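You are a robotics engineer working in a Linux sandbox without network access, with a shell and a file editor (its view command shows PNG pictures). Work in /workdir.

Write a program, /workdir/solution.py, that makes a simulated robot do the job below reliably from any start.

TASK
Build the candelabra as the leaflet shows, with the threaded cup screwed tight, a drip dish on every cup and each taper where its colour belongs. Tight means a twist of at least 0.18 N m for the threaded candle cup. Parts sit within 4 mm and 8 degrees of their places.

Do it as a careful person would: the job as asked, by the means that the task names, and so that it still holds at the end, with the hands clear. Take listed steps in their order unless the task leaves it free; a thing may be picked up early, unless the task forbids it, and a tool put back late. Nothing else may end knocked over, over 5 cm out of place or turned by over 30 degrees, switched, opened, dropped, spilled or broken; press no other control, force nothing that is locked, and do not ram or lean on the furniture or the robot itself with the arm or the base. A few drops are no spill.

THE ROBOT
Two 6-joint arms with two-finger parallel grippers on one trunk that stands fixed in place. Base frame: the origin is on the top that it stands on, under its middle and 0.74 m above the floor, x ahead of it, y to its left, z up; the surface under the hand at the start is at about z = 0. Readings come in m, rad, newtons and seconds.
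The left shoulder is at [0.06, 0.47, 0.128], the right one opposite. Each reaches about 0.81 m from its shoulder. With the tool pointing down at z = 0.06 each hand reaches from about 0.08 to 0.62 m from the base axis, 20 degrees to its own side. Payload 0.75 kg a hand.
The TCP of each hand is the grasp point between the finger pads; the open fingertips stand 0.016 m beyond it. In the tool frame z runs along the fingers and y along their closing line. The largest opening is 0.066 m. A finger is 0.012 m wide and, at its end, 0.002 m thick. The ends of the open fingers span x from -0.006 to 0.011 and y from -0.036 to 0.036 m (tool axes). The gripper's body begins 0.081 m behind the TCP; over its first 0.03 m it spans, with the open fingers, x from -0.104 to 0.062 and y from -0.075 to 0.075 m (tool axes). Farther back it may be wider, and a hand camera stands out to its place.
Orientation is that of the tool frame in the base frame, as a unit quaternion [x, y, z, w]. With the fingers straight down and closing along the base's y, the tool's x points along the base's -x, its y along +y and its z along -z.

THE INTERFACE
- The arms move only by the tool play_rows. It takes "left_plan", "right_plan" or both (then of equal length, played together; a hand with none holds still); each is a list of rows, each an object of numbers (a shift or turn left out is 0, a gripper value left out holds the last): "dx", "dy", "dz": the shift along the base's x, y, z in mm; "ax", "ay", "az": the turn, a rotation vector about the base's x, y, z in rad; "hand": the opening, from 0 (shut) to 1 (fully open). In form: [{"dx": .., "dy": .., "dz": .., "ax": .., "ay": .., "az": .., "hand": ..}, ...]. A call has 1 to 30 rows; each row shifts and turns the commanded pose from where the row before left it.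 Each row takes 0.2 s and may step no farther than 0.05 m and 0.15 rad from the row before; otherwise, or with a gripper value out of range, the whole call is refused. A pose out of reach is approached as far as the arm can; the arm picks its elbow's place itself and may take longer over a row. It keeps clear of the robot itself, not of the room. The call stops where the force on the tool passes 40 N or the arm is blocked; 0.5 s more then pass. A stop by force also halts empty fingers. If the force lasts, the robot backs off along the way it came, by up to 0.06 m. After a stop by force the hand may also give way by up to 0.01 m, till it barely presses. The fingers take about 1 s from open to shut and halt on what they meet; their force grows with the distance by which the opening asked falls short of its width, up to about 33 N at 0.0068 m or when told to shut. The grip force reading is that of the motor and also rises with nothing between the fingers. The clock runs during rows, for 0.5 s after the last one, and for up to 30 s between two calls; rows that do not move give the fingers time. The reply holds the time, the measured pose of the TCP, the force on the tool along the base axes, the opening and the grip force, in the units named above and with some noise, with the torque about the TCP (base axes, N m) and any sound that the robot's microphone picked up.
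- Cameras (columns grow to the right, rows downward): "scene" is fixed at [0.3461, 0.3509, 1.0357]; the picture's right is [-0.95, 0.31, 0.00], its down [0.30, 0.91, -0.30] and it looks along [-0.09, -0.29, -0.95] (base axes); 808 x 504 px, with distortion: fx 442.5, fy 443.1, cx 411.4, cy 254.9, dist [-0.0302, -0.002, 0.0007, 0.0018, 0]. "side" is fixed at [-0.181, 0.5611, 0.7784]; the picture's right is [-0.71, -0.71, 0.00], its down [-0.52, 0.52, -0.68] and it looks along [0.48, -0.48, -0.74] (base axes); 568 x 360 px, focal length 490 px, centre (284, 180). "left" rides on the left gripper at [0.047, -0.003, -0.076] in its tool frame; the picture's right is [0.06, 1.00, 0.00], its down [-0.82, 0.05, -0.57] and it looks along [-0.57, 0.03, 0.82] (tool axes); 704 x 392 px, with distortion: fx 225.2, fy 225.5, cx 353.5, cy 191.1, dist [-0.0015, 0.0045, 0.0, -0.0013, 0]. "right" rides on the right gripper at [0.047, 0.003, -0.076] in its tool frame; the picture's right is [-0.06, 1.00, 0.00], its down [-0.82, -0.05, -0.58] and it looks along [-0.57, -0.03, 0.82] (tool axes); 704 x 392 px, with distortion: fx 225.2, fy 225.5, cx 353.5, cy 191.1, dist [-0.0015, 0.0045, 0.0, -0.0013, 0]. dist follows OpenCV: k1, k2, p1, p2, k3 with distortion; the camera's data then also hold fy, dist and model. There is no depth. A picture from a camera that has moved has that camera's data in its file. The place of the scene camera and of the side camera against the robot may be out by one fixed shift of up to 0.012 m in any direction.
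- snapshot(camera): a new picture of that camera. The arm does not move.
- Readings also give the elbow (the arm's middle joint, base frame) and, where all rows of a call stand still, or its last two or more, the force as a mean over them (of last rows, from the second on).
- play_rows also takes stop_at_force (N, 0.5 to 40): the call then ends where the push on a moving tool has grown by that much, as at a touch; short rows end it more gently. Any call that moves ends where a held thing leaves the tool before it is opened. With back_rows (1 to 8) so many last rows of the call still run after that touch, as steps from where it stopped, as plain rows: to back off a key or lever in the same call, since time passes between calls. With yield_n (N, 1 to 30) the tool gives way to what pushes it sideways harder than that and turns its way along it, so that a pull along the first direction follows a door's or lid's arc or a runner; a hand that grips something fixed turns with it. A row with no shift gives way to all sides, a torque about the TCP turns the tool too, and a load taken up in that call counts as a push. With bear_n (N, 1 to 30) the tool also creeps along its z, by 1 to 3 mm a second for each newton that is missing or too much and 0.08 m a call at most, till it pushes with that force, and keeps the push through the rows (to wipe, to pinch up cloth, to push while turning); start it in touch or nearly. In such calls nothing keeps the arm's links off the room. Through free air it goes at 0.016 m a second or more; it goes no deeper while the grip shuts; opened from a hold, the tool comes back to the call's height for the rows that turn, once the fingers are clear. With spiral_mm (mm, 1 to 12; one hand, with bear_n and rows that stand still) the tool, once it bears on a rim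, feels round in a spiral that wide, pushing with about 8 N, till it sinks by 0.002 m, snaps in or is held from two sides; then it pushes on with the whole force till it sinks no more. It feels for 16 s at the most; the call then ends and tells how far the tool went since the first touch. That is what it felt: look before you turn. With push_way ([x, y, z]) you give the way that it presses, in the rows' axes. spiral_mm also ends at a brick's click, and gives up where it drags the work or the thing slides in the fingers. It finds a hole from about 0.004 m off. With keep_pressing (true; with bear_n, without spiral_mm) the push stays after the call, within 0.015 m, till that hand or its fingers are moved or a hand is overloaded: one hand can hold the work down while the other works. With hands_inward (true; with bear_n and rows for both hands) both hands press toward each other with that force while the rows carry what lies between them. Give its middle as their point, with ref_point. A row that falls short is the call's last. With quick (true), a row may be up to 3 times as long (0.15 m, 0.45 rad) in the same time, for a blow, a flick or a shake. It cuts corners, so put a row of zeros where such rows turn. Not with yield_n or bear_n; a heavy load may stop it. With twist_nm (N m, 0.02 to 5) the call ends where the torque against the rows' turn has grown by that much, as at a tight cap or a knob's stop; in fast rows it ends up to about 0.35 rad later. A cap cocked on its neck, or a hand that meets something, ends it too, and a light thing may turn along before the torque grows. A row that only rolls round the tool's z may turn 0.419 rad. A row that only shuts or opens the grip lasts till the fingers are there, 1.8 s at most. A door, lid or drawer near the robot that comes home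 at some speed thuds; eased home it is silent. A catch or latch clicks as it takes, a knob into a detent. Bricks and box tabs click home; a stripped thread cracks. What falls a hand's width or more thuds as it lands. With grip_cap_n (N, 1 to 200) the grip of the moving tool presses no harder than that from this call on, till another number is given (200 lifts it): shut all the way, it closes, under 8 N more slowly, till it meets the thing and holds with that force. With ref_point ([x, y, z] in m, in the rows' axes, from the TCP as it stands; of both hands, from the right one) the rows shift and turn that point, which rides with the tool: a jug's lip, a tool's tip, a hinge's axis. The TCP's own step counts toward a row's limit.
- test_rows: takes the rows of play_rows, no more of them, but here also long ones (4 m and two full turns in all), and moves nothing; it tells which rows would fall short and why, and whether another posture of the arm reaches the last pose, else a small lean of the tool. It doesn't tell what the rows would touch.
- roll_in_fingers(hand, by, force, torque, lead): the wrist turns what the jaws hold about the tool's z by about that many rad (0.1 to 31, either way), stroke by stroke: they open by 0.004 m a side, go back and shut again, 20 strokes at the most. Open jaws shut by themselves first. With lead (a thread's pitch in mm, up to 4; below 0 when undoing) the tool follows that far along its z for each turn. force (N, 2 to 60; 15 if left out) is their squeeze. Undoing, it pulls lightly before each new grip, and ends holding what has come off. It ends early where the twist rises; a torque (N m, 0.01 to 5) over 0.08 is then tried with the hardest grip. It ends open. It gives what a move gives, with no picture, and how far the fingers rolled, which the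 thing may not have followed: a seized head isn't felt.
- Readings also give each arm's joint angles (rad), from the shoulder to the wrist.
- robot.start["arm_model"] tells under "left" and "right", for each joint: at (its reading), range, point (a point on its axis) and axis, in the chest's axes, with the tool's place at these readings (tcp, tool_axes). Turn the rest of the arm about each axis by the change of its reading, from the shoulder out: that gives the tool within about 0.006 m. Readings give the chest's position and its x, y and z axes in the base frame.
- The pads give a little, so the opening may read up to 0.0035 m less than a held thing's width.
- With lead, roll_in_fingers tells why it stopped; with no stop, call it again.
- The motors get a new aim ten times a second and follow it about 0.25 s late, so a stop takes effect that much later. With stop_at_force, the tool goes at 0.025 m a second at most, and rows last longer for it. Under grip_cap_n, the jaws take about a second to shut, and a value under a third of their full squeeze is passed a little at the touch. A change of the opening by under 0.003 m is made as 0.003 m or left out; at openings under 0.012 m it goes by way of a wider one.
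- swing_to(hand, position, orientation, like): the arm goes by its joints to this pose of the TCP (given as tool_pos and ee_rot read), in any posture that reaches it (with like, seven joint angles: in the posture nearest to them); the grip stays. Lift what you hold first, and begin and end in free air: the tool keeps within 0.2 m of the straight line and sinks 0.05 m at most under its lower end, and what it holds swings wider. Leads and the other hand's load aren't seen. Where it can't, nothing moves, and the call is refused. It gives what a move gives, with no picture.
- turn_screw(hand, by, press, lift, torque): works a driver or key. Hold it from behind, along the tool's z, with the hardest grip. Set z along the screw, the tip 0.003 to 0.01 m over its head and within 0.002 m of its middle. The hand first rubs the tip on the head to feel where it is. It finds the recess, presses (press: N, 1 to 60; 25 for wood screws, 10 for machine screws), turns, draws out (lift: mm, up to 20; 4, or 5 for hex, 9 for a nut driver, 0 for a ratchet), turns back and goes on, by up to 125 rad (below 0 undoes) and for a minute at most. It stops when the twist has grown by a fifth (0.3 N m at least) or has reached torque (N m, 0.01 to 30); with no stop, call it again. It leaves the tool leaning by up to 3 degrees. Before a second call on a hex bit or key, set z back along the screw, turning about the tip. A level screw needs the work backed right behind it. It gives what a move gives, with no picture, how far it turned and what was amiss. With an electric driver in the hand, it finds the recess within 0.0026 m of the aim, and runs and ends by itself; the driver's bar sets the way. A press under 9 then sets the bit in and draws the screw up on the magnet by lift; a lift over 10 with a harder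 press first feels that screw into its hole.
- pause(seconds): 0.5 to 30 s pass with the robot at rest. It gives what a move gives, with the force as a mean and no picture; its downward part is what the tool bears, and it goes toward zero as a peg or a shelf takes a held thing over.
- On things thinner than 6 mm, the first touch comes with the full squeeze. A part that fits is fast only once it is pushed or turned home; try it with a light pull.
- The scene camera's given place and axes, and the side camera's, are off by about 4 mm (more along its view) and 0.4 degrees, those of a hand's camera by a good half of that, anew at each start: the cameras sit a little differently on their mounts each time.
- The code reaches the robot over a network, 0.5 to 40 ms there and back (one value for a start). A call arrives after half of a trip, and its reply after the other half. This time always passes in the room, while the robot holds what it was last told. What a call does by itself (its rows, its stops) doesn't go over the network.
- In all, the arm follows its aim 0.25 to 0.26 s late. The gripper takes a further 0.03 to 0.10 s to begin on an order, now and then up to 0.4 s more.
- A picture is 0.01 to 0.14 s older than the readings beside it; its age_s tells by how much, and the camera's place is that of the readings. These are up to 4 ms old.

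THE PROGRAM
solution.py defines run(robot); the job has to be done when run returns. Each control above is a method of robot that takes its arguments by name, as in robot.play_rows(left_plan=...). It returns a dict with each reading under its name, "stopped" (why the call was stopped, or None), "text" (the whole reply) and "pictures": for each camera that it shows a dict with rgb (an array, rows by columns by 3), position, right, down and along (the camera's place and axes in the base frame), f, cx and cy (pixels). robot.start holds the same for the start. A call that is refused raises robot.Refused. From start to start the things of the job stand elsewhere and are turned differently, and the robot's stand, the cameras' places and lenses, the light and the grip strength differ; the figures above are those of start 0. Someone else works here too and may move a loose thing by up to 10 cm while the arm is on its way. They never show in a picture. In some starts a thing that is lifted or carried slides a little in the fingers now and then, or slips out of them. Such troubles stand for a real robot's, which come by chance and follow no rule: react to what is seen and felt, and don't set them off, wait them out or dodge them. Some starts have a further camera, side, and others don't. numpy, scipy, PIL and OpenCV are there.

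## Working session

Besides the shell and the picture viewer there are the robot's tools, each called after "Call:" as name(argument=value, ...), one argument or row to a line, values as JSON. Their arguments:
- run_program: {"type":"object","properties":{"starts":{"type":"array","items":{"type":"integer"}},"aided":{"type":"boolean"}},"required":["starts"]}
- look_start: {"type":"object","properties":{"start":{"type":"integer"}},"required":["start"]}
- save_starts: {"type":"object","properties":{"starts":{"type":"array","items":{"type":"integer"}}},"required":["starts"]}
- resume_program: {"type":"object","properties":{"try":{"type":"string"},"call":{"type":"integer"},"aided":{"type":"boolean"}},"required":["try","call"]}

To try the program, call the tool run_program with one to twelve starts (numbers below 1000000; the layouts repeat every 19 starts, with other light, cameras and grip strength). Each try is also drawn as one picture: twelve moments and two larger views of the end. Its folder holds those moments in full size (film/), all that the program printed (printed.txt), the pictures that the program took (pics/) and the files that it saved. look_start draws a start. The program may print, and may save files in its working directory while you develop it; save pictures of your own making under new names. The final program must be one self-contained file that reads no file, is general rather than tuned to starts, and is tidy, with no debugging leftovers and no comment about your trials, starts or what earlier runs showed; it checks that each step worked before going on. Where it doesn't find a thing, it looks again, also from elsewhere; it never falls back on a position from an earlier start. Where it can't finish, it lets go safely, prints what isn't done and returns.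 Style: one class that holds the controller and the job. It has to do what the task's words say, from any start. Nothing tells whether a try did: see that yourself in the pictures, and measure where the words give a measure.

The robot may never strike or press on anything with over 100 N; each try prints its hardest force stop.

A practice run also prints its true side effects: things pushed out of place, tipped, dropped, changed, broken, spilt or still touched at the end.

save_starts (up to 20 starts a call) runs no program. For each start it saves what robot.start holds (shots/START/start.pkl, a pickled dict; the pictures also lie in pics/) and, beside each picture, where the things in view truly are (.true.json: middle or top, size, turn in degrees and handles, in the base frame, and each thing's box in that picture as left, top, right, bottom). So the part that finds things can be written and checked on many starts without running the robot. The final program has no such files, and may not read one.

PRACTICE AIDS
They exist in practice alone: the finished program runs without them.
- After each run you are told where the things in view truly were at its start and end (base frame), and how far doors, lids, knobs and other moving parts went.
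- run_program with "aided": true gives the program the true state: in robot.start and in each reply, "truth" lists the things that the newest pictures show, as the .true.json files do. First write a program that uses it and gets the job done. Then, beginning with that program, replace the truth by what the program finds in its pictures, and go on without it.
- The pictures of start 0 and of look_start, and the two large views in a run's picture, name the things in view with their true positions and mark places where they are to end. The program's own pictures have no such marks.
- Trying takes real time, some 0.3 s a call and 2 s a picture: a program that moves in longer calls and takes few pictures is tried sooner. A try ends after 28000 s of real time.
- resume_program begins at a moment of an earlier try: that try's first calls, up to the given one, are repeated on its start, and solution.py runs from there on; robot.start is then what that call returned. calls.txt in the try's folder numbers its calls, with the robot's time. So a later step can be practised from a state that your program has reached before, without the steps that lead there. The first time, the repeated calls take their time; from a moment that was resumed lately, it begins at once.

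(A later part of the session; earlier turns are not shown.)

```bash
cd /workdir; sed -n 420,680p src/p6.py
```

```text
        self.loosen(part, self.doubt_about(part, 0.7))
        self.loosen(self.foot, spread(1.5))
        self.look(hand, part, holder)
        self.glide(hand, self.tool_for(hand, seat(step.entry + 10 * MM)), step=4 * MM)
        sight = (self.pose_of(part) - self.pose_of(hand.camera))[:2, 3]
        along, across = np.array([sight, [-sight[1], sight[0]]]) / np.linalg.norm(sight)
        for attempt in range(10):  # a spiral that is drawn out along the line of sight, where the eye errs most
            aside = np.sqrt(attempt) * ((step.play + 0.6 * MM) * np.cos(2.4 * attempt) * along
                                        + 0.8 * step.play * np.sin(2.4 * attempt) * across)
            self.line_up(hand, step, lambda height: seat(step.entry + height, aside))
            left = self.lower(hand, seat(0), step.entry - 7 * MM)
            self.note("lowered", attempt, difference(seat(0), self.pose_of(part)))
            self.loosen(part, self.doubt_about(part, 0.4))
            self.loosen(self.foot, spread(0.5))
            self.look(hand, part, holder)
            self.note("looked", attempt, difference(seat(0), self.pose_of(part)))
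            if left < step.short:
                break
            self.play(hand, [shift(0, 0, z) @ hand.command for z in np.linspace(0, step.entry + 10 * MM - left, 6)[1:]])
            self.loosen(self.foot, spread(0.5))
        else:
            raise RuntimeError(f"the {part.kind} doesn't go into its place")
        if part.kind == "cup":
            self.attach(part, holder, seat(5.5 * MM), spread(0.3, 1, 0.5))
            self.set_opening(hand, 0, HARDEST_GRIP)
            return self.tighten(hand, step)
        self.let_go(hand)
        self.attach(part, holder, seat(0), spread(0.6, 0.6, 1.5, 2 * (part.kind in BRANCHES)))
        return self.leave(hand, step, part)

    def leave(self, hand, step, part):
        """Draws the hand away from a part that it has put in place."""
        self.loosen(self.foot, spread(1.5))
        self.loosen(self.post, spread(0, spin=5 if part.kind == "cup" else 1.5))
        step.part, step.checked = part, False
        self.rise(hand, HOVER)
        if not self.check_seat(hand, step):
            self.verify(step, hand)
        self.note("left", difference(self.pose_of(step.holder) @ step.place, self.pose_of(part))[:3] * 1000)

    def check_seat(self, hand, step):
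        """Tells whether a hand's camera shows a step's part in its place."""
        fit = self.look(hand, step.part).fits.get(id(step.part))
        step.checked = fit is not None and fit.good
        return step.checked

    def verify(self, step, hand=None):
        """Looks from several sides whether a part sits in its place; if it doesn't, its step is to be done again."""
        part = step.part
        middle = moved(self.pose_of(part), shape_of(part.kind).middle)
        hand = hand or min(self.hands, key=lambda each: np.linalg.norm(each.shoulder - middle))
        for each in (hand, self.other(hand)):
            for tool in self.viewpoints(each, middle, 0.07)[:11 if each is hand else 1:5]:
                self.loosen(part, spread(0.6, 0.6, 1.5))
                if self.tried(lambda: self.go_and_see(each, tool)) and self.check_seat(each, step):
                    return
        step.part = None
        self.lose(part, fallen=True)
        raise RuntimeError(f"the {part.kind} doesn't sit in its place")

    def line_up(self, hand, step, over_entry):
        """Steers the held part by eye till it hangs just over the place where it meets its holder."""
        part = self.part_in(hand)

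        def miss():
            return difference(over_entry(3.5 * MM), self.pose_of(part))

        def lined_up():
            return np.hypot(*miss()[:2]) < step.play and abs(miss()[2]) < 2 * MM

        for _ in range(10):
            self.look(hand, part, step.holder)
            error = miss()
            self.note("line", error)
            if np.hypot(*error[3:5]) > 10 * DEGREE:
                raise RuntimeError(f"the {part.kind} has turned in the fingers")
            if np.hypot(*error[3:5]) > 2.5 * DEGREE or np.hypot(*error[:2]) > 5 * MM or (
                    abs(error[5]) > 2 * DEGREE and part.kind in BRANCHES):
                self.glide(hand, self.tool_for(hand, over_entry(10 * MM)), step=4 * MM)
            elif lined_up():
                return
            for _ in range(5):
                self.trim(hand, 0.7 * miss()[:3])
                self.note("   trim", miss())
                if lined_up():
                    break
        raise RuntimeError(f"the {part.kind} can't be lined up")

    def tighten(self, hand, step):
        """Screws the gripped cup down in quick strokes till it is snug, and then slowly till it is tight."""
        cup, snug, turned, slow_strokes = self.named("cup")[0], False, 0.0, 0
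        for _ in range(20):
            start = hand.angles[5]
            if snug:
                self.roll(hand, 0.7, 0.025, twist_nm=max(TIGHT_TORQUE - 0.025 * slow_strokes, 0.22))
            else:
                self.roll(hand, min(2.3 - start, 3.8), 0.13, THREAD_LEAD, twist_nm=SNUG_TORQUE)
            if not self.holds(hand):
                hand.grasp = None  # fingers that opened beside the cup would push the candelabra over
                raise RuntimeError("the cup slipped out of the fingers")
            turned, slow_strokes, stop = turned + hand.angles[5] - start, slow_strokes + snug, hand.stop
            tight, snug = snug and "torque" in stop, "torque" in stop
            height = (inverse(self.pose_of(step.holder) @ step.place) @ self.pose_of(cup))[2, 3]
            self.note("stroke", _, snug, tight, turned, height * 1000, hand.gap * 1000)
            if tight and height > 3 * MM and turned < 15:  # cocked on the thread
                tight = snug = False
                self.roll(hand, max(-2.7 - hand.angles[5], -3.8), 0.13, THREAD_LEAD)
            self.set_opening(hand, 42)
            if tight:
                hand.grasp = None
                return self.leave(hand, step, cup)
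            if stop:
                self.fix_command(hand)
            self.regrip(hand, cup, min(hand.angles[5] - 0.2, 1.5) if snug else -1.7)
        self.let_go(hand)
        raise RuntimeError("the cup doesn't get tight")

    def regrip(self, hand, cup, roll):
        """Rolls the open fingers back to a reading of the last joint, and shuts them on the cup again."""
        def miss():
            offset = moved(self.pose_of(cup), grasp.pose[:3, 3]) - self.pose_of(hand)[:3, 3]
            return offset - [0, 0, np.clip(offset[2], -1.5 * MM, 0)]  # a little too high does no harm

        grasp, hand.grasp = hand.grasp, None
        self.roll(hand, roll - hand.angles[5])
        self.loosen(cup, spread(0.1, 1))
        self.loosen(self.foot, spread(1))
        self.loosen(self.post, spread(0, spin=4))  # the candelabra may creep round with the cup
        self.look(hand, cup)
        for _ in range(5):
            self.note("centre", miss() * 1000)
            if np.abs(miss()).max() < 1.7 * MM or np.abs(miss()).max() > 15 * MM:
                break
            self.play(hand, [shift(*np.clip(0.8 * miss(), -3 * MM, 3 * MM)) @ hand.command] * 2)
        if np.abs(miss()).max() > 3.5 * MM:
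            raise RuntimeError("the fingers aren't round the cup")
        self.set_opening(hand, 0, HARDEST_GRIP)
        hand.grasp = grasp
        if not self.holds(hand):
            self.let_go(hand)
            raise RuntimeError("the fingers missed the cup")

    def resume_screwing(self, step):
        """Takes hold of the cup that stands on its thread, and tightens it."""
        cup = self.named("cup")[0]
        obstacles = self.obstacles(self.layout(), without=cup)
        site = self.site("cup", self.pose_of(cup), grasps_of("cup", "screw"), 20 * MM, obstacles)
        leg = self.transfer(cup, site, site)
        if leg is None:
            raise RuntimeError("no hand reaches the cup")
        self.grip(leg, HARDEST_GRIP)
        cup.step = step
        self.tighten(leg.hand, step)

    def note(self, *values):
        pass

    def recover(self):
        """Gets the hands up after something went wrong, and high if it isn't known where the foot stands."""
        for hand in self.hands:
            if hand.grasp and self.part_in(hand) is None:
                self.let_go(hand)
            height = max(hand.free_height, (self.top + 0.04) * (self.foot.local is None)) - self.pose_of(hand)[2, 3]
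            if height > 10 * MM:
                self.rise(hand, height)

    def advance(self):
        """Does a step, or the next thing on the way to it."""
        self.attempt = None
        self.recover()
        self.search()
        self.check_table()
        for hand in self.hands:
            if self.part_in(hand):
                return self.get_rid_of(hand)
        if self.foot.local is None:
            raise RuntimeError("the foot isn't found")
        if not self.post_turn_known():
            return self.find_post_turn()
        for step in self.steps:
            if step.part and not step.checked:
                return self.verify(step)
        if self.doubtful():
            return self.examine(self.doubtful())
        if self.steps_left() and not self.arranged:
            return self.arrange()
        if not self.steps_left():
            return self.inspect()
        if self.steps_left()[0].kind == "cup" and self.is_built(self.named("cup")[0]):
            return self.resume_screwing(self.steps_left()[0])
        step, route = self.next_move(self.steps_left(), self.layout(), self.built_ids())
        if route is None:
            self.arranged, self.daring = False, min(self.daring + 1.5 * MM, 6 * MM)
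            raise RuntimeError(f"no {step.kind} can be brought to its place")
        self.daring = 0.0
        self.note("leg", step.kind, route[0].hand.name, len(route), route[0].cost, np.degrees(np.arccos(-route[0].take[2, 2])))
        return self.carry_out(route[0], step)

    def tried(self, action):
        """Does something; tells whether it went well, and keeps away in future from a pose at which it didn't."""
        try:
            action()
            return True
        except Exception as trouble:  # whatever it is, the hands mustn't be left where they are
            print(f"Trouble: {trouble}.")
            self.note("TROUBLE", trouble)
            self.setbacks += [] if self.attempt is None else [self.attempt]
            self.troubled = True
            return False

    def work(self):
        """Goes on till the job is done, or till many tries in a row have brought it no further."""
        tries, fewest = 0, len(self.steps_left())
        while not self.done and tries < 20:
            self.tried(self.advance)
            tries, fewest = (0, len(self.steps_left())) if len(self.steps_left()) < fewest else (tries + 1, fewest)

    def withdraw(self):
        self.recover()
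        for hand in self.hands:
            self.stand_aside(hand)

    def inspect(self):
        """Checks with the hands clear that the tapers, which hold all else in, still stand in their cups."""
        self.withdraw()
        view = self.scan(self.fixed_cameras[0])
        for step in self.steps:
            fit = view.fits.get(id(step.part))
            if step.kind == "taper" and not (fit and fit.good):
                self.verify(step)
        self.withdraw()
        self.done = True

    def give_up(self):
        """Sets down what the hands hold, takes them away and tells what isn't done."""
        for hand in self.hands * 3:
            self.tried(self.recover)
            if self.part_in(hand):
                self.part_in(hand).step = None
                self.tried(lambda: self.get_rid_of(hand))
        self.tried(self.withdraw)
        left = [f"{step.colour or ''} {step.kind}".strip() for step in self.steps_left()]
        print("Not done: " + (", ".join(left) or "the last check") + ".")

    def build(self):
        self.tried(self.survey)
        self.work()
        if self.done:
            print("The candelabra is built.")
        else:
            self.give_up()


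def run(robot):
    CandelabraBuilder(robot).build()
```

```bash
cd /workdir; cat src/p5.py
```

```text
    # Moving.  A move that goes wrong raises RuntimeError, from which the job recovers.

    def play(self, hand, poses, opening=None, touching=False, **options):
        """Commands the tool through poses; tells whether nothing stopped it, as only a `touching` move may be."""
        twists = []
        for before, after in zip([hand.command, *poses], poses):
            twist = difference(after, before)
            count = int(max(np.linalg.norm(twist[:3]) / 0.048, np.linalg.norm(twist[3:]) / 0.14)) + 1
            twists += [twist / count] * count
        rows = [dict(zip(("dx", "dy", "dz", "ax", "ay", "az"), map(float, twist * ROW_UNITS))) for twist in twists]
        if opening is not None:
            rows[0]["hand"] = min(opening * MM / FULL_OPENING, 1.0)
        for first in range(0, len(rows), 30):
            if not self.accept(hand, self.robot.play_rows(**{hand.name + "_plan": rows[first:first + 30]}, **options)):
                if touching:
                    return False
                raise RuntimeError(f"the {hand.name} arm was stopped on its way")
        hand.command = poses[-1]
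        return True

    def accept(self, hand, reply):
        """Takes in the reply to a hand's move; tells whether the move went as commanded."""
        for each in self.hands:
            self.read(each, reply)
        hand.stop = reply["stopped"] or "out of reach" * ("out of reach" in reply["text"])
        if hand.stop:
            self.note("accept", hand.stop)
            hand.command, hand.headings, hand.bias = hand.reading, np.zeros(6), np.zeros(6)
        part = self.part_in(hand)
        if part and hand.grasp and (not self.holds(hand) or "left the tool" in hand.stop):
            self.lose(part, fallen=True)
            hand.grasp = None
            raise RuntimeError(f"the {part.kind} slipped out of the fingers")
        return not hand.stop

    def part_in(self, hand):
        return next((thing for thing in self.things if thing.parent is hand), None)

    @staticmethod
    def holds(hand):
        return -5 < hand.gap / MM - hand.grasp.width < 4

    @staticmethod
    def aim_for(hand, angles):
        """Where the soft joints have to be sent to come to these readings."""
        load = np.r_[0, gravity_load(*arm_chain(hand.shoulder, angles)), 0]
        return angles + hand.bias - JOINT_SAG * load + hand.headings * (JOINT_FRICTION + LOAD_FRICTION * np.abs(load))

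    def follow(self, hand, postures, **options):
        """Moves through joint readings, and learns by how much the joints fall short of them."""
        aims, farthest = [], hand.angles
        for after in postures:
            turned = (np.abs(after - farthest) > LEAST_REVERSAL) & (np.sign(after - farthest) != hand.headings)
            hand.headings, hand.bias = np.where(turned, np.sign(after - farthest), hand.headings), hand.bias * ~turned
            farthest = np.where(hand.headings * (after - farthest) > 0, after, farthest)
            aims += [self.aim_for(hand, angles) for angles in ([after] if aims else [hand.angles, after])]
        poses = [arm_chain(hand.shoulder, aim)[0] for aim in aims]
        if self.play(hand, poses, **options) and not options.get("touching"):
            hand.bias = np.clip(hand.bias + farthest - hand.angles, -0.04, 0.04)

    def fix_command(self, hand):
        """Names the pose that the arm is to hold, since the one that rows count from changes with a stop or a push."""
        tool = arm_chain(hand.shoulder, self.aim_for(hand, hand.angles))[0]
        try:
            reply = self.robot.swing_to(hand=hand.name, position=tool[:3, 3].tolist(), like=hand.joints.tolist(),
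                                        orientation=Rotation.from_matrix(tool[:3, :3]).as_quat().tolist())
        except self.robot.Refused:
            return
        hand.command = tool
        self.accept(hand, reply)

    def angles_for(self, hand, tool):
        """The joint readings at which the tool truly has this pose."""
        errors = self.state[hand.index]
        angles = arm_angles(hand.shoulder + errors[BASE], tool @ shift(*-errors[TOOL]))
        angles = angles - self.joint_errors(hand, angles) @ errors[:BASE.start]
        backlash = np.clip(hand.backlash + (angles - hand.angles) / 0.005, -1, 1)
        return angles + errors[BACKLASH] * (backlash - hand.backlash)

    def glide(self, hand, tool, step=12 * MM, **options):
        """Moves the tool along a straight line."""
        start = self.pose_of(hand)
        twist = difference(tool, start)
        count = int(max(np.linalg.norm(twist[:3]) / step, np.linalg.norm(twist[3:]) / 0.06)) + 1
        postures = [self.angles_for(hand, nudged(start, twist * (row + 1) / count)) for row in range(count)]
        self.follow(hand, postures, **options)

    def reach(self, hand, tool, tolerance):
        """Comes down to a pose and makes up for what the soft joints fall short, but doesn't push on what stops it."""
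        bias, miss = hand.bias, np.inf
        for _ in range(4):
            self.glide(hand, tool)
            tool = shift(0, 0, min((self.pose_of(hand) - tool)[2, 3], 0)) @ tool  # going back up would overshoot
            before, miss = miss, np.linalg.norm((self.pose_of(hand) - tool)[:3, 3])
            if miss < tolerance or miss > max(0.8 * before, 2.5 * MM):
                break
        if miss > tolerance + 2 * MM:
            hand.bias = bias
            self.follow(hand, [hand.angles], touching=True)
        if miss > 6 * MM:
            raise RuntimeError(f"something is in the {hand.name} hand's way")

    def trim(self, hand, offset):
        """Shifts the tool a little, coming in from the same side each time so that the joints stick alike."""
        goal = shift(*offset) @ hand.command
        sideways = np.cross([0, 0, 1], goal[:3, 3] - hand.shoulder)
        back = 3 * MM * sideways / np.linalg.norm(sideways) + [0, 0, 8 * MM]
        self.play(hand, [shift(*share * back) @ goal for share in (1, 1, 0.4, 0, 0)])

    def sink(self, hand, depth, sideways=(0, 0)):
        """Lowers the tool slowly without turning its aim."""
        shares = np.linspace(0, 1, int(depth / (2.6 * MM)) + 2)[1:]
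        poses = [shift(*share * np.r_[sideways, -depth]) @ hand.command for share in shares]
        return self.play(hand, poses, touching=True)

    def lower(self, hand, goal, firmly_below=0.0):
        """Lowers the held part to a pose, or till it meets something; gives the height that is left.

        Only within `firmly_below` of the goal, where the part slides in a guide, is it pushed on past a first check.
        """
        def miss():
            return difference(goal, self.pose_of(self.part_in(hand)))[:3]

        checks, steered = 0, np.zeros(2)
        while checks <= 2 * (4 * MM < -miss()[2] < firmly_below) and -miss()[2] > 1.2 * MM:
            before = miss()
            depth = np.clip(-before[2], 3 * MM, 5 * MM)
            sideways = np.clip(steered + 0.5 * before[:2], -3 * MM, 3 * MM) - steered
            steered += sideways
            moved_on = self.sink(hand, depth, sideways)
            self.note("down", np.r_[miss(), 0, 0, 0])
            checks += 3 * (not moved_on) + ((miss() - before)[2] < 0.3 * depth)
        return -miss()[2]

    def roll(self, hand, angle, pace=0.13, lead=0.0, **options):
        """Rolls the tool about its own axis; tells whether nothing stopped it."""
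        angles = np.linspace(0, angle, int(abs(angle) / pace) + 2)[1:]
        return self.play(hand, [hand.command @ shift(0, 0, lead * each) @ turn(0, 0, each) for each in angles],
                         touching=True, **options)

    def rise(self, hand, height):
        """Lifts the tool straight up, as far as the arm's reach allows."""
        while height > 5 * MM and self.angles_for(hand, shift(0, 0, height) @ self.pose_of(hand))[2] < 0.35:
            height -= 5 * MM
        self.glide(hand, shift(0, 0, height) @ self.pose_of(hand))

    def set_opening(self, hand, opening, force=GRIP_FORCE):
        self.play(hand, [hand.command], opening, touching=True, grip_cap_n=force)

    def travel(self, hand, tool, opening=None):
        """Takes the tool to a pose by a way that keeps clear of everything known."""
        hand.bias = np.zeros(6)
        self.fix_command(hand)
        postures = self.free_way(hand, self.angles_for(hand, tool), opening)
        if postures is None:
            raise RuntimeError(f"the {hand.name} arm has no free way")
        hand.free_height = 0.0
        self.follow(hand, postures, opening=opening)
        hand.free_height = tool[2, 3]

    # Planning.

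    def layout(self):
        """The kind and pose of everything that isn't in a hand, by id."""
        return {id(thing): (thing.kind, self.pose_of(thing)) for thing in self.known() + self.fixtures
                if self.lineage(thing)[-1].kind != "hand"}

    @staticmethod
    def obstacles(layout, without=None, extra=np.zeros((0, 3))):
        clouds = [moved(pose, shape_of(kind).cloud) for key, (kind, pose) in layout.items() if key != id(without)]
        return cKDTree(np.vstack([extra, *clouds]), balanced_tree=False)

    def other(self, hand):
        return self.hands[hand is self.hands[0]]

    def arm_shell(self, hand):
        """Points on the outside of an arm as it stands."""
        tool, points, _ = self.true_chain(hand)
        spheres = np.vstack([placed(tool, hand_spheres(66)), link_spheres(points)])
        return np.vstack([spheres[:, :3] + spheres[:, 3:] * way for way in (*np.eye(3), *-np.eye(3))])

    def room_gauge(self, hand, opening):
        """A function that tells how far the arm, with what it holds, keeps from all else in a posture."""
        obstacles = self.obstacles(self.layout(), extra=self.arm_shell(self.other(hand)))
        spheres = hand_spheres(max(int(hand.gap / MM), opening or 0))
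        for thing in self.known():
            if self.lineage(thing)[-1] is hand:
                cloud = moved(inverse(self.pose_of(hand)) @ self.pose_of(thing), shape_of(thing.kind).cloud[::4])
                spheres = np.vstack([spheres, np.c_[cloud, np.zeros(len(cloud))]])
        errors = hand.joint_errors @ self.state[hand.index][:BASE.start]
        floor = self.top * (self.foot.local is None)

        def room(angles):
            tool, points, _ = arm_chain(hand.shoulder, angles + errors)
            gripper = placed(tool, spheres)
            most = min(headroom(gripper) - floor, body_room(angles), AMPLE_ROOM)
            return clearance(obstacles, np.vstack([gripper, link_spheres(points)]), most)

        return room

    def free_way(self, hand, goal, opening):
        """Postures, one to a row, that lead to the goal without touching anything; None if none are found."""
        def stretch(before, after):
            """Postures from one towards another as far as the way is free, closer together where there is less room."""
            postures, share, gap = [], 0, room(before)
            while share < 1:
                share += np.clip(gap / AMPLE_ROOM, 0.2, 1) / max(rows_between(before, after), 0.1)
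                angles = before + share * (after - before) if share < 1 else after
                gap = room(angles)
                near_ends = [end_gap + (widening * rows_between(angles, end) - 3) * MM for end_gap, end in ends]
                if gap < min(wanted * MM, *near_ends):
                    break
                postures.append(angles)
            return postures

        room, random = self.room_gauge(hand, opening), np.random.default_rng(len(self.setbacks))
        ends = [(room(end), end) for end in (hand.angles, goal)]
        # The room that is wanted (mm) is less near the ends, from where it widens by so many mm a row.
        for wanted, widening, tries in ((32, 7, 300), (22, 4, 400), (14, 2, 600), (8, 1, 1000)):
            way = connect(hand.angles, goal, stretch, islice(postures_near(hand, hand.angles, goal, random), tries))
            if way:
                return straighten(way, stretch)[1:]
        return None

    def postures_for(self, hand, tools):
        """About the joint readings for poses of the tool, good enough to judge them by."""
        return arm_angles(hand.shoulder, tools) - self.state[hand.index][:6]

    def site(self, kind, pose, grasps, lift, obstacles):
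        """The ways to take or leave a part at a pose: for each hand and grasp, a bound on the cost and the best way."""
        tools = pose @ spins_of(kind)[None] @ np.array([grasp.pose for grasp in grasps])[:, None]
        slant = np.where(tools[..., 2, 2] < -0.45, 4 * tools[..., 2, 1] ** 2, np.inf)
        slant += sum(3 * np.exp(-np.linalg.norm((tools - tool) * [2, 2, 2, 25], axis=(2, 3))) for tool in self.setbacks)
        costs = np.array([slant + sum(strain(hand, self.postures_for(hand, shift(0, 0, z) @ tools)) for z in (0, lift))
                          for hand in self.hands])

        @lru_cache(maxsize=None)
        def best(side, index):
            hand, spheres, result = self.hands[side], hand_spheres(grasps[index].opening), NO_WAY
            for spin in np.argsort(costs[side, index]):
                cost, tool = costs[side, index, spin], tools[index, spin]
                if cost >= result.cost:
                    break
                swept = np.vstack([placed(shift(0, 0, z) @ tool, spheres) for z in (0, 0.012, lift / 2, lift)])
                if headroom(swept) < 0.2 * MM or headroom(swept[swept[:, 3] > 0]) < 2 * MM:
                    continue
                links = link_spheres(arm_chain(hand.shoulder, arm_angles(hand.shoulder, tool))[1])
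                own = clearance(surface_of(kind), placed(inverse(pose), swept), 10 * MM)
                slim = np.c_[swept[:, :3], np.maximum(swept[:, 3] - self.daring, 0)]
                room = clearance(obstacles, np.vstack([slim, links]), 20 * MM) if own > 2.5 * MM else 0
                if room > 3 * MM:
                    sight = moved(tool, np.outer(np.linspace(0.35, 0.8, 6), CAMERA_PLACE))
                    cost += 4 * (obstacles.query(sight, distance_upper_bound=0.01)[0].min() < 7 * MM)
                    cost += [20, 20, 1.5] @ np.exp(-np.array([own / 1.5, room / 3, headroom(swept) / 1.5]) / MM)
                    result = Record(cost=cost, tool=tool, room=room) if cost < result.cost else result
            return result

        return Record(pose=pose, grasps=grasps, bounds=costs.min(axis=2), best=best)

    def transfer(self, part, source, target, seating=False):
        """The best way to take a part from one site to another with one hand, if there is any."""
        dislikes = np.array([grasp.dislike + (grasp.blindness if seating else 0) for grasp in source.grasps])
        bounds, best = dislikes + source.bounds / 2 + target.bounds, Record(cost=np.inf)
        for side, index in zip(*np.unravel_index(np.argsort(bounds, axis=None), bounds.shape)):
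            if bounds[side, index] >= best.cost:
                break
            take = source.best(side, index)
            give = NO_WAY if take is NO_WAY else target.best(side, index)
            cost = dislikes[index] + take.cost / 2 + give.cost
            if cost < best.cost:
                best = Record(cost=cost, risky=cost > RISKY_COST or take.room < RISKY_ROOM, hand=self.hands[side],
                              part=part, take=take.tool, grasp=source.grasps[index], seating=seating,
                              source=source.pose, target=give.tool @ inverse(take.tool) @ source.pose)
        return best if best.cost < np.inf else None

    def stands(self, kind, tilt, obstacles):
        """Free poses on the table for a part tilted by so many degrees: some that both hands reach, some for each."""
        spots = np.array([shift(x, y, 0) for x in np.arange(0.08, 0.56, 0.02) for y in np.arange(-0.46, 0.47, 0.02)])
        yaws = range(0, 360, 45) if tilt else range(0, 180, 30) if kind in BRANCHES else (0,)
        rests = np.array([turn(0, 0, yaw * DEGREE) @ grounded(kind, turn(tilt * DEGREE, 0, 0)) for yaw in yaws])
        cloud, flat = shape_of(kind).cloud, cKDTree(obstacles.data[obstacles.data[:, 2] < 0.3, :2])
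        outlines = np.array([moved(rest, cloud[::len(cloud) // 30])[:, :2] for rest in rests])
        room = flat.query(spots[:, None, None, :2, 3] + outlines, distance_upper_bound=0.08)[0].min(axis=2)
        tools = spots[:, None] @ np.array([spin @ shift(0, 0, 0.05) @ pointing(lean * DEGREE)
                                           for spin in spins_of("cup")[::4] for lean in (10, 35)])
        left, right = (strain(hand, self.postures_for(hand, tools)).min(axis=1) for hand in self.hands)
        crowding = 40 * np.maximum(0.08 - room, 0).mean(axis=1) + 2 * np.abs(spots[:, 1, 3])
        crowding[room.max(axis=1) < 0.03] = np.inf
        poses = []
        for cost in ([left + right] * 3 + [3 * left, 3 * right]) * (1 if tilt else 2) + [3 * left, 3 * right]:
            best = np.argmin(cost + crowding)
            if cost[best] + crowding[best] < np.inf:
                poses += list(spots[best] @ rests[room[best] >= 0.03])
                crowding[np.linalg.norm((spots - spots[best])[:, :2, 3], axis=1) < 0.06] = np.inf
        return poses

    def relay(self, part, layout, spots):
        """A part's pose and, if obstacles are given for `spots`, free ones for it, with the transfers between them."""
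        @lru_cache(maxsize=None)
        def site(place, purpose):
            return self.site(part.kind, poses[place], grasps_of(part.kind, purpose), HOVER, obstacles)

        @lru_cache(maxsize=None)
        def leg(start, end):
            purposes = ("carry", "turn") if upright[start] and upright[end] else ("turn",)
            legs = (self.transfer(part, site(start, each), site(end, each)) for each in purposes)
            return next(filter(None, legs), None)

        poses, obstacles = [layout[id(part)][1]], self.obstacles(layout, without=part)
        if spots is not None:
            poses += self.stands(part.kind, 0, spots)
            poses += self.stands(part.kind, max(RESTS[part.kind][:2]), spots) if poses[0][2, 2] < 0.9 else []
        upright = [pose[2, 2] > 0.9 for pose in poses]
        return Record(site=site, leg=leg, upright=upright, places=range(1, len(poses)), obstacles=obstacles)

    def route(self, part, seat, lift, layout, stops):
        """Transfers that bring a part to its seat, with so many stops on the table; None if there are none."""
        @lru_cache(maxsize=None)
        def last(start):
            purpose = "screw" if part.kind == "cup" else "carry" if relay.upright[start] else "turn"
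            if relay.upright[start] or part.kind == "taper":
                return self.transfer(part, relay.site(start, purpose), goal(purpose), seating=True)
            return None

        @lru_cache(maxsize=None)
        def goal(purpose):
            return self.site(part.kind, seat, grasps_of(part.kind, purpose), lift, relay.obstacles)

        relay = self.relay(part, layout, self.obstacles(layout, without=part) if stops else None)
        leg, places = relay.leg, relay.places
        routes = [[[last(0)]],
                  ([leg(0, stop), last(stop)] for stop in places if last(stop)),
                  ([leg(0, first), leg(first, stop), last(stop)] for first in places if leg(0, first)
                   for stop in islice(filter(last, places), 3))][stops]
        return min(islice(filter(all, routes), 8), key=self.cost_of, default=None)

    @staticmethod
    def cost_of(route):
        if not route:
            return np.inf
        return sum(leg.cost + (4 if leg.part.kind == "taper" and not leg.seating else 2) for leg in route)
```

```bash
cd /workdir; cat src/p4.py
```

```text
class CandelabraBuilder:
    """Controls the robot and builds the candelabra."""

    def __init__(self, robot):
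        self.robot = robot
        self.state, self.covariance = np.zeros(0), np.zeros((0, 0))
        self.hands = [self.new_hand(name) for name in ("left", "right")]
        self.fixed_cameras = [self.new_body(name, local=camera_pose(picture), spreads=spread(8, 8, 0.5, 0.5))
                              for name, picture in robot.start["pictures"].items() if name in ("scene", "side")]
        self.things = [self.new_body(kind, colour=colour) for kind, colour in THINGS]
        self.fixtures = [self.new_body("trunk", local=np.eye(4)),
                         *(self.new_body("plinth", local=shift(*hand.shoulder[:2], 0)) for hand in self.hands)]
        self.foot = self.named("foot")[0]
        self.post = self.new_body("post", self.foot, shift(0, 0, POST_BASE), spread(0, spin=30), "brass")
        self.things.append(self.post)
        self.steps = self.leaflet_steps()
        self.mirages, self.setbacks, self.attempt = [], [], None
        self.arranged = self.troubled = self.done = False
        self.daring = 0.0  # how much of the margin round the gripper's body is given up since there is no other way
        self.top = 0.17  # the height that the hands keep while it isn't known where the candelabra stands

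    # What is known: the poses of hands, cameras and things, in one filter.

    def new_states(self, spreads):
        index = slice(len(self.state), len(self.state) + len(spreads))
        self.state = np.pad(self.state, (0, len(spreads)))
        self.covariance = np.pad(self.covariance, (0, len(spreads)))
        self.covariance[index, index] = np.diag(spreads ** 2)
        return index

    def new_body(self, kind, parent=None, local=None, spreads=np.zeros(6), colour=None):
        """A camera or thing at a pose in its parent's frame; without a pose it is yet to be found."""
        return Record(index=self.new_states(spreads), kind=kind, parent=parent, local=local, colour=colour,
                      last_seen=None, fallen=False, seen_closely=False, witnesses=set(), step=None, seatings=0)

    def new_hand(self, name):
        start = self.robot.start
        shoulder = np.add(start["chest position"], start["arm_model"][name]["point"][1])
        hand = Record(index=self.new_states(ARM_SPREAD), kind="hand", name=name, parent=None, shoulder=shoulder,
                      senses=np.array([-1, 1, 1, -1, 1, -1]) if name == "left" else np.ones(6), angles=None,
                      backlash=np.zeros(6), headings=np.zeros(6), bias=np.zeros(6), stop="", grasp=None,
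                      free_height=0.0)
        self.state[hand.index][BACKLASH] = 0.002
        hand.fingers = [self.new_body(kind, hand) for kind in ("first finger", "second finger")]
        self.read(hand, start)
        hand.command = hand.reading
        mount = inverse(arm_chain(shoulder, hand.angles)[0]) @ camera_pose(start["pictures"][name])
        hand.camera = self.new_body(name, hand, mount, spread(4, 4, 0.2, 0.2))
        return hand

    def named(self, kind, colour=None):
        return [thing for thing in self.things if thing.kind == kind and colour in (None, thing.colour)]

    @staticmethod
    def lineage(body):
        """The body and all that it rests on."""
        bodies = [body]
        while bodies[-1].parent is not None:
            bodies.append(bodies[-1].parent)
        return bodies

    def is_built(self, thing):
        return any(body is self.foot for body in self.lineage(thing))

    def known(self):
        return [thing for thing in self.things
                if all(body.kind == "hand" or body.local is not None for body in self.lineage(thing))]

    @staticmethod
    def joint_errors(hand, angles):
        """The matrix that gives the errors of the joints from the first states of an arm."""
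        sag = np.eye(6)[:, 1:5] * gravity_load(*arm_chain(hand.shoulder, angles))
        return np.hstack([np.eye(6), sag, -np.diag(hand.backlash), np.eye(6)])

    def true_chain(self, hand):
        errors = self.state[hand.index]
        angles = hand.angles + hand.joint_errors @ errors[:BASE.start]
        tool, points, axes = arm_chain(hand.shoulder + errors[BASE], angles)
        return tool @ shift(*errors[TOOL]), points, axes

    def pose_of(self, body):
        if body is None:
            return np.eye(4)
        if body.kind == "hand":
            return self.true_chain(body)[0]
        return self.pose_of(body.parent) @ nudged(body.local, self.state[body.index])

    def jacobian_of(self, body):
        """How a body's pose changes with the state."""
        jacobian = np.zeros((6, len(self.state)))
        if body.kind == "hand":
            tool, points, axes = self.true_chain(body)
            jacobian[:, body.index] = np.hstack([arm_jacobian(tool, points, axes) @ body.joint_errors,
                                                 np.eye(6)[:, :3], both(tool)[:, :3]])
            return jacobian
        parent = self.pose_of(body.parent)
        if body.parent is not None:
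            jacobian = carry((self.pose_of(body) - parent)[:3, 3]) @ self.jacobian_of(body.parent)
        jacobian[:, body.index] += both(parent)
        return jacobian

    def seen_from(self, camera, body):
        """A body's pose in the frame of a camera, and how that changes with the state."""
        eye, pose = self.pose_of(camera), self.pose_of(body)
        jacobian = self.jacobian_of(body) - carry((pose - eye)[:3, 3]) @ self.jacobian_of(camera)
        return inverse(eye) @ pose, both(eye).T @ jacobian

    def attach(self, body, parent, pose, spreads):
        """Starts the estimate of a body anew, at a pose in the base frame."""
        body.parent, body.local = parent, inverse(self.pose_of(parent)) @ pose
        self.state[body.index] = self.covariance[body.index] = self.covariance[:, body.index] = 0
        self.loosen(body, spreads)

    def loosen(self, body, spreads):
        """Adds doubt about a body's pose; one that is held turns about the fingers."""
        root = np.diag(spreads)
        if body.parent is not None and body.parent.kind == "hand":
            root = carry(body.local[:3, 3]) @ root
        self.covariance[body.index, body.index] += root @ root.T

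    def absorb(self, camera, body, fit):
        """Corrects the state by a fitted pose, trusting it no further than the shape's model goes."""
        sight = fit.pose[:3, 3]
        floor = np.diag(spread(0.15, 0.15, 0.25, 0.25) ** 2) * (400 if body.kind in SCENERY else 1)
        floor[:3, :3] += 0.008 ** 2 * np.outer(sight, sight) + 0.0005 ** 2 * (sight @ sight) * np.eye(3)
        soften = np.linalg.inv(np.eye(6) + fit.weight @ floor)
        weight, pull, before = soften @ fit.weight, soften @ fit.pull, self.state
        body.witnesses.add(camera.kind)
        for _ in range(3):
            pose, jacobian = self.seen_from(camera, body)
            shared = self.covariance @ jacobian.T
            gain = shared @ np.linalg.inv(np.eye(6) + weight @ jacobian @ shared)
            gap = difference(fit.pose, pose) + jacobian @ (self.state - before)
            self.state = before + gain @ (pull + weight @ gap)
        self.covariance = self.covariance - gain @ weight @ shared.T
        self.covariance = (self.covariance + self.covariance.T) / 2
        if body.kind == "taper" and body.parent is None and self.pose_of(body)[2, 2] < 0.9:
            self.ground(body)

    def ground(self, thing):
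        """Corrects the state by the knowledge that a thing touches the table."""
        pose = self.pose_of(thing)
        lowest = min(moved(pose, shape_of(thing.kind).vertices), key=lambda point: point[2])
        slope = (carry(lowest - pose[:3, 3]) @ self.jacobian_of(thing))[2]
        shared = self.covariance @ slope
        gain = shared / (slope @ shared + (1.5 * MM) ** 2)
        self.state, self.covariance = self.state - gain * lowest[2], self.covariance - np.outer(gain, shared)

    # Looking.

    def view_of(self, camera):
        view = make_view(self.robot.snapshot(camera=camera.kind)["pictures"][camera.kind])
        view.camera, view.fits = camera, {}
        return view

    def screens(self, view):
        """What may hide something else from the view, by the id of each body."""
        to_camera = inverse(self.pose_of(view.camera))
        bodies = self.known() + self.fixtures + (view.camera.parent.fingers if view.camera.parent else [])
        return {id(body): screen(shape_of(body.kind), to_camera @ self.pose_of(body)) for body in bodies}

    def confirm(self, view, body, screens=None, least=0.55):
        """Fits a known body to the view and, if enough of its outline is there, learns from it."""
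        others = [faces for key, faces in (screens or self.screens(view)).items() if key != id(body)]
        pose, jacobian = self.seen_from(view.camera, body)
        prior = jacobian @ self.covariance @ jacobian.T
        edge_on = body.kind == "dish" and abs(pose[:3, 2] @ pose[:3, 3]) < np.sin(EDGE_ON) * np.linalg.norm(pose[:3, 3])
        fit = None if edge_on else align(view, colour_map(view, body.colour), shape_of(body.kind), pose, prior, others)
        view.fits[id(body)] = fit
        if fit is not None:
            fit.good = fit.agreement > least and fit.table < 0.35 and fit.colour > 0.15
            if fit.good:
                self.absorb(view.camera, body, fit)
                body.seen_closely |= np.linalg.norm(pose[:3, 3]) < 0.22
        return fit is not None and fit.good

    def study(self, view, first=()):
        """Confirms the known things in a view, those given and the largest first."""
        to_camera = inverse(self.pose_of(view.camera))

        def apparent_size(thing):
            shape = shape_of(thing.kind)
            points = moved(to_camera @ self.pose_of(thing), shape.cloud[::10])
            return in_picture(view, points).mean() * min(shape.radius, 0.07) / np.linalg.norm(points.mean(axis=0))

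        sizes = {id(thing): apparent_size(thing) for thing in self.known()}
        things = [thing for thing in self.known() if sizes[id(thing)] * view.focal[0] > 12
                  and (thing is not self.post or self.post_turn_known())]
        things.sort(key=lambda thing: (thing.kind in SCENERY, id(thing) not in map(id, first), -sizes[id(thing)]))
        for again in (False, True):
            if again and id(self.foot) in map(id, first):
                self.check_turn(view)
            screens = self.screens(view)
            things = [thing for thing in things if not self.confirm(view, thing, screens)]
        for thing in self.loose():
            lying = abs(self.pose_of(thing)[2, 2]) < 0.5
            if thing.kind in ("cup", "taper") and lying or thing.kind == "dish" and thing.fallen:
                self.check_ends(view, thing)

    def check_turn(self, view):
        """Looks further round the post for the arms on it if none of them comes near to fitting the view."""
        arms = [thing for thing in self.known() if thing.kind in BRANCHES and self.is_built(thing)
                and view.fits.get(id(thing)) and view.fits[id(thing)].size > 60]
        if all(view.fits[id(arm)].agreement < 0.45 for arm in arms):
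            for arm in arms:
                if self.fit_post_turn(view, arm, range(-18, 19, 6), 0.63):
                    return

    def fit_post_turn(self, view, witness, turns, least):
        """Tries turns of the post (degrees), judged by it or an arm on it; tells whether one of them fits."""
        screens = [faces for key, faces in self.screens(view).items() if key not in (id(witness), id(self.post))]
        pose, (foot, jacobian) = self.seen_from(view.camera, witness)[0], self.seen_from(view.camera, self.foot)
        prior = carry((pose - foot)[:3, 3]) @ jacobian
        prior = prior @ self.covariance @ prior.T + both(pose) @ np.diag(spread(0.5, 0.5, 0, 5) ** 2) @ both(pose).T
        fits = [align(view, colour_map(view, "brass"), shape_of(witness.kind), pose @ turn(0, 0, yaw * DEGREE), prior,
                      screens) for yaw in turns]
        best = max(filter(None, fits), key=lambda fit: fit.support, default=None)
        if best is None or best.agreement < least:
            return False
        before, local = (self.state.copy(), self.covariance.copy()), self.post.local
        yaw = np.arctan2(*(inverse(pose) @ best.pose)[1::-1, 0])
        self.attach(self.post, self.foot, self.pose_of(self.post) @ turn(0, 0, yaw), spread(0, spin=5))
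        if self.confirm(view, witness):
            return True
        (self.state, self.covariance), self.post.local = before, local
        return False

    def check_ends(self, view, thing):
        """Turns the estimate of a thing end for end if the view clearly speaks for that."""
        fit, shape = view.fits.get(id(thing)), shape_of(thing.kind)
        if fit is None or fit.size < 40 or thing.kind == "dish" and np.linalg.norm(fit.pose[:3, 3]) > 0.23:
            return
        eye, flip = self.pose_of(view.camera), shift(*shape.middle) @ turn(np.pi, 0, 0) @ shift(*-shape.middle)
        spreads = self.resting_spread(thing, self.pose_of(thing), 3, 4)
        others = [faces for key, faces in self.screens(view).items() if key != id(thing)]
        rival = align(view, colour_map(view, thing.colour), shape, fit.pose @ flip,
                      both(eye).T @ np.diag(spreads ** 2) @ both(eye), others)
        if rival is None or rival.agreement < 0.4:
            return
        if rival.agreement > fit.agreement + 0.15 if thing.kind == "dish" else rival.support > fit.support + 0.08:
            self.attach(thing, None, eye @ rival.pose, spreads)
            self.confirm(view, thing)

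    def post_turn_known(self):
        return self.covariance[self.post.index, self.post.index][5, 5] < (10 * DEGREE) ** 2

    def fits_for(self, view, thing):
        """What a view says about a thing and about all that is built on the same foot."""
        built = self.is_built(thing)
        return list(filter(None, (view.fits.get(id(other)) for other in self.known()
                                  if other is thing or built and self.is_built(other))))

    def shows(self, view, thing):
        return sum(fit.size * (fit.good - 0.3) for fit in self.fits_for(view, thing)) > 0

    def look(self, hand, *wanted):
        """Takes a picture with a hand's camera, which has to show the wanted things about where they should be."""
        view = self.view_of(hand.camera)
        roots = [self.foot if self.is_built(thing) else thing for thing in wanted]
        self.study(view, roots)
        for thing, root in zip(wanted, roots):
            if not self.fits_for(view, thing):
                if thing.parent is hand:
                    continue
                raise RuntimeError(f"the {thing.kind} is out of sight")
            before = self.state.copy(), self.covariance.copy()
            for doubt in (3, 9):
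                if not self.shows(view, thing):
                    self.loosen(root, self.doubt_about(root, doubt))
                    self.study(view, [root])
            if not self.shows(view, thing) and root.seen_closely and root is not self.foot:
                self.state, self.covariance = before
                self.confirm(view, thing, least=0.35)  # glare may blot out much of an outline
            if not self.shows(view, thing) and root.parent is None:
                self.lose(root)
                raise RuntimeError(f"the {root.kind} isn't where it was")
        return view

    def loose(self):
        """The parts that are known to be on the table."""
        return [thing for thing in self.known() if thing.parent is None and thing.kind not in SCENERY]

    def drop_absent(self, view):
        """Gives up each loose part in whose place the view shows the bare table; tells whether there was any."""
        screens, count = self.screens(view), len(self.missing())
        for thing in self.loose():
            if id(thing) not in view.fits:
                self.confirm(view, thing, screens, least=np.inf)
            fit = view.fits[id(thing)]
            if fit is not None and fit.table > fit.colour + 0.35 and fit.agreement < 0.35 and fit.size > 15:
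                self.loosen(thing, self.doubt_about(thing, 5))
                if not self.confirm(view, thing, screens):
                    self.lose(thing)
        return len(self.missing()) > count

    def doubt_about(self, thing, size):
        """How a thing may have moved unseen, by about `size` mm."""
        if thing.parent is not None and thing.parent.kind == "hand":
            return size * np.array([MM, 0.1 * MM, MM, 0.5 * DEGREE, 2 * DEGREE, 0.5 * DEGREE])
        return self.resting_spread(thing, self.pose_of(thing), size, size / 2) * np.r_[1, 1, [size / 9] * 3, 1]

    def missing(self):
        return [thing for thing in self.things if thing.local is None]

    def lose(self, thing, fallen=False):
        """Gives up the estimate of a thing's pose; if it was only ever seen from afar, that was a mirage."""
        thing.last_seen = self.pose_of(thing)[:3, 3]
        thing.fallen |= fallen or thing.kind == "cup"  # the lying cup rocks over at the least push
        if not thing.seen_closely:
            self.mirages.append((thing.kind, thing.last_seen))
        if thing is self.foot:
            self.top = max(self.top, *(moved(self.pose_of(other), shape_of(other.kind).vertices)[:, 2].max()
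                                       for other in self.known() if self.is_built(other)))
            self.loosen(self.post, spread(0, spin=30))
        thing.parent, thing.local, thing.seen_closely, thing.witnesses = None, None, False, set()
        self.arranged = False

    def claim(self, view, least):
        """Searches a view for all things that are missing; a camera far away isn't believed twice about a place."""
        for thing in self.missing():
            if self.claim_seated(view, thing):
                continue
            for score, fit, pose in self.detect(view, thing):
                mirage = any(kind == thing.kind and np.linalg.norm(place - pose[:3, 3]) < 0.02
                             for kind, place in self.mirages)
                if score > least and fit.agreement > 0.3 and not (mirage and fit.pose[2, 3] > 0.3):
                    self.attach(thing, None, pose, self.resting_spread(thing, pose, 60, 15))
                    self.absorb(view.camera, thing, fit)
                    break

    def claim_seated(self, view, thing):
        """Tells whether a view shows a missing part in the place to which it was last brought."""
        step = thing.step
        if step is None or step.part is not None or self.foot.local is None or view.camera.parent is None:
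            return False
        seat = self.pose_of(step.holder) @ step.place
        self.attach(thing, step.holder, seat, spread(0.7, 3 if thing.kind == "cup" else 0.7, 1.5, 2))
        if np.linalg.norm((seat - self.pose_of(view.camera))[:3, 3]) < 0.25 and self.confirm(view, thing, least=0.65):
            step.part, step.checked = None if thing.kind == "cup" else thing, True
            return True
        thing.parent = thing.local = None
        return False

    def detect(self, view, thing):
        """Searches the whole table in the view for things of one kind; gives the poses, best first."""
        eye, shape = self.pose_of(view.camera), shape_of(thing.kind)
        screens, rack, found = self.screens(view), self.named("rack")[0], []
        for rests in rests_of(thing.kind, thing.fallen):
            in_rack = thing.kind == "taper" and rests[0][2, 2] > 0.9
            colours = colour_map(view, thing.colour) * over_table(view, eye)
            colours *= uncovered(view, [faces for key, faces in screens.items() if not (in_rack and key == id(rack))])
            count = 1 if thing.kind == "leaflet" else 10
            for cover, pose in likely_poses(view, inverse(eye), colours, thing.kind, rests, count):
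                prior = both(eye).T @ np.diag(self.resting_spread(thing, pose, 4, 3) ** 2) @ both(eye)
                fit = align(view, colours, shape, inverse(eye) @ pose, prior, list(screens.values()))
                if fit is not None:
                    found.append((cover if thing.kind == "leaflet" else fit.score, fit, eye @ fit.pose))
        return sorted(found, key=lambda entry: -entry[0] - 0.5 * entry[1].agreement)

    @staticmethod
    def resting_spread(thing, pose, across, spin):
        """How well a thing on the table is known; round things that stand upright have no spin."""
        if thing.kind == "taper":  # one that has fallen may lean on the rack
            return spread(across, 1, 1.5) if pose[2, 2] > 0.9 else spread(across, 8, 10, spin)
        if pose[2, 2] < 0.9:
            return spread(across, 1.5, 4, spin)
        return spread(across, 0.2, 0.2, spin * (thing.kind in (*BRANCHES, *SCENERY)))

    def read(self, hand, reply):
        """Takes in a hand's readings."""
        hand.reading = shift(*reply[hand.name + "_tool_pos"])
        hand.reading[:3, :3] = Rotation.from_quat(reply[hand.name + "_ee_rot"]).as_matrix()
        hand.joints = np.array(reply[hand.name + "_joint angles"], float)
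        angles = hand.joints[JOINT_READINGS] * hand.senses
        tool, points, axes = arm_chain(hand.shoulder, angles)
        weights = np.array([12, 12, 12, 1.4, 1.4, 1.4])
        jacobian = arm_jacobian(tool, points, axes) * weights[:, None]
        gap = weights * difference(hand.reading, tool)
        angles += np.linalg.solve(jacobian.T @ jacobian + np.eye(6), jacobian.T @ gap)
        if hand.angles is not None:
            step = angles - hand.angles
            hand.backlash = np.clip(hand.backlash + step / 0.005, -1, 1)
            wander = np.arange(hand.index.start, hand.index.stop)[WANDER]
            kept = np.exp(-np.linalg.norm(step) / 0.5 - np.minimum(np.abs(step), 0.005) * 6)
            self.state[wander] *= kept
            self.covariance[wander] *= kept[:, None]
            self.covariance[:, wander] *= kept
            self.covariance[wander, wander] += (1 - kept ** 2) * ARM_SPREAD[WANDER] ** 2
        hand.angles, hand.joint_errors = angles, self.joint_errors(hand, angles)
        hand.gap = reply[hand.name + "_finger_gap"]
        for finger, side in zip(hand.fingers, (1, -1)):
            finger.local = shift(0, side * hand.gap / 2, 0)
```

```bash
cd /workdir; sed -n '/^def grasps_of/,$p' src/p3.py | head -90; grep -n "def grounded" -A8 src/p*.py; grep -n "def headroom" -A6 src/p3.py; grep -n "def hand_spheres" -A22 src/p3.py; grep -n "^RESTS\|^HOVER\|^CAMERA_PLACE\|^FINGERTIP" -A1 src/p1.py src/p2.py src/p3.py
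```

```text
def grasps_of(kind, purpose):
    """The ways to hold a part in order to "carry", "screw" or "turn" it, as poses of the tool in its frame."""
    def grasp(frame, tilt, depth, width, dislike, slack=20):
        pose = frame @ pointing(tilt * DEGREE) @ shift(-2 * MM * (purpose != "screw"), 0, depth * MM - FINGERTIP)
        sight, to_holder = moved(inverse(pose), np.array([[0, 0, 0], [0, 0, -15 * MM]])) - CAMERA_PLACE
        off_centre = np.arccos(to_holder @ CAMERA_AXIS / np.linalg.norm(to_holder)) / DEGREE
        flatness = EDGE_ON - np.arcsin(abs(pose[2, :3] @ sight) / np.linalg.norm(sight)) if kind == "dish" else -np.pi
        blindness = np.exp((off_centre - 32) / 2.5) + 3 * np.exp(flatness / (4 * DEGREE))
        return Record(pose=pose, point=frame[:3, 3], width=width, dislike=dislike, force=force,
                      opening=min(width + slack, int(FULL_OPENING / MM)),
                      blindness=blindness if off_centre < 38 and flatness < 0 else np.inf)

    width, heights, standing, lying = GRIPS[kind]
    force = HARDEST_GRIP if kind == "foot" or kind in BRANCHES and purpose == "turn" else GRIP_FORCE
    if purpose == "screw":
        return [grasp(shift(0, 0, heights[0] * MM), 0, standing + 4, width, 0)]
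    if purpose == "carry":
        return [grasp(turn(0, 0, azimuth * DEGREE) @ shift(0, 0, height * MM), tilt, standing, width,
                      0.2 * rank + ((tilt - (15 if kind == "taper" else 25)) / 25) ** 2 + 0.5 * (azimuth / 90) ** 2)
                for rank, height in enumerate(heights) for tilt in (-20, 0, 15, 27, 40, 46, 52)
                for azimuth in (range(-90, 90, 10) if kind in BRANCHES else (0,))]
    if kind in BRANCHES:
        cup = shift(BRANCHES[kind] * MM, 0, 37 * MM)
        by_cup = [grasp(cup @ turn(0, 0, azimuth * DEGREE), tilt, 10, 27, 1 + tilt / 50)
                  for azimuth in (-90, 90) for tilt in (0, 15, 27, 40)]
        by_rod = [grasp(shift(x * MM, 0, 18 * MM) @ turn(roll * DEGREE, 0, 0), tilt, 6, 7, 2 + abs(tilt) / 50, 13)
                  for x in (-35, 35) for roll in (-140, -102, -60, -40, 40, 60, 102, 140) for tilt in (-20, 0, 20)]
        return by_cup + by_rod
    grasps = [grasp(shift(0, 0, heights[0] * MM), side * tilt, depth, width, abs(tilt - 45) / 50 + (slack < 20), slack)
              for side in (1, -1) for tilt in (35, 45, 55, 70, 90, 110, 135, 180)
              for depth, slack in ((lying, 20), (lying / 2, 12))]
    if kind == "cup":
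        grasps += [grasp(shift(0, 0, 23 * MM) @ turn(side * np.pi / 2, 0, 0), 0, 10, 46, 2) for side in (1, -1)]
    if kind == "dish":  # for one that lies upside down
        grasps += [grasp(shift(0, 0, 3.5 * MM), tilt, lying, width, 0) for tilt in (-145, -135, 135, 145)]
    return grasps


@lru_cache(maxsize=None)
def spins_of(kind):
    """The turns about its own axis that leave a part as it is."""
    return np.array([turn(0, 0, angle * DEGREE) for angle in range(0, 360, 180 if kind in BRANCHES else 10)])
src/p3.py:1:def grounded(kind, attitude):
src/p3.py-2-    """The pose in which a thing that is turned so touches the table, with its middle over the origin."""
src/p3.py-3-    shape = shape_of(kind)
src/p3.py-4-    x, y, _ = moved(attitude, shape.middle)
src/p3.py-5-    return shift(-x, -y, -moved(attitude, shape.vertices)[:, 2].min()) @ attitude
src/p3.py-6-
src/p3.py-7-
src/p3.py-8-def rests_of(kind, fallen):
src/p3.py-9-    """For each way in which a kind of thing may rest, its poses over the origin of the table."""
125:def headroom(spheres):
126-    """The smallest gap between the spheres and the table."""
127-    return (spheres[:, 2] - spheres[:, 3]).min()
128-
129-
130-@lru_cache(maxsize=None)
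131-def surface_of(kind):
92:def hand_spheres(opening):
93-    """Spheres (x, y, z, radius) that cover the gripper, for an opening in whole mm."""
94-    shape = shape_of("first finger")
95-    sparse = np.unique(np.round(shape.cloud / (7 * MM)), axis=0, return_index=True)[1]
96-    finger = np.vstack([shape.vertices, shape.cloud[sparse]])
97-    finger = np.c_[finger + [0, opening * MM / 2, 0], np.zeros(len(finger))]
98-    spheres = [finger, finger * [1, -1, 1, 1], [[0, 0, z, 0.04] for z in (-0.14, -0.17, -0.2)]]
99-    for box in (((-32, 32), (-75, 75), (-125, -76)), ((-104, -30), (-28, 28), (-150, -81)),
100-                ((30, 66), (-25, 25), (-120, -66))):
101-        grid = np.meshgrid(*[np.linspace(low + 10, high - 10, (high - low) // 20 + 1) for low, high in box], [14])
102-        spheres.append(np.stack(grid, axis=-1).reshape(-1, 4) * MM)
103-    return np.vstack(spheres)
104-
105-
106-def link_spheres(points):
107-    """Spheres that cover the upper arm and the forearm."""
108-    centres = np.vstack([np.linspace(points[1], points[2], 8), np.linspace(points[2], points[3], 9)])
109-    return np.c_[centres, np.full(len(centres), 0.045)]
110-
111-
112-def placed(pose, spheres):
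113-    return np.c_[moved(pose, spheres[:, :3]), spheres[:, 3]]
114-
src/p1.py:33:FINGERTIP = 16 * MM
src/p1.py:34:CAMERA_PLACE, CAMERA_AXIS = np.array([47, 0, -76]) * MM, np.array([-0.57, 0, 0.82])  # roughly, in the tool's frame
src/p1.py-35-ROW_UNITS = np.array([1000, 1000, 1000, 1, 1, 1])
--
src/p1.py:70:RESTS = {"long arm": (0, 102, 85, 180), "short arm": (0, 102, 85, 180), "bead": (0, 90), "cup": (90, 0, 73, 102, 180),
src/p1.py-71-         "dish": (0, 90), "taper": (0, 90, 115)}
--
src/p1.py:79:HOVER = 60 * MM
src/p1.py-80-AMPLE_ROOM = 35 * MM  # with so much round it, an arm goes at full speed
```

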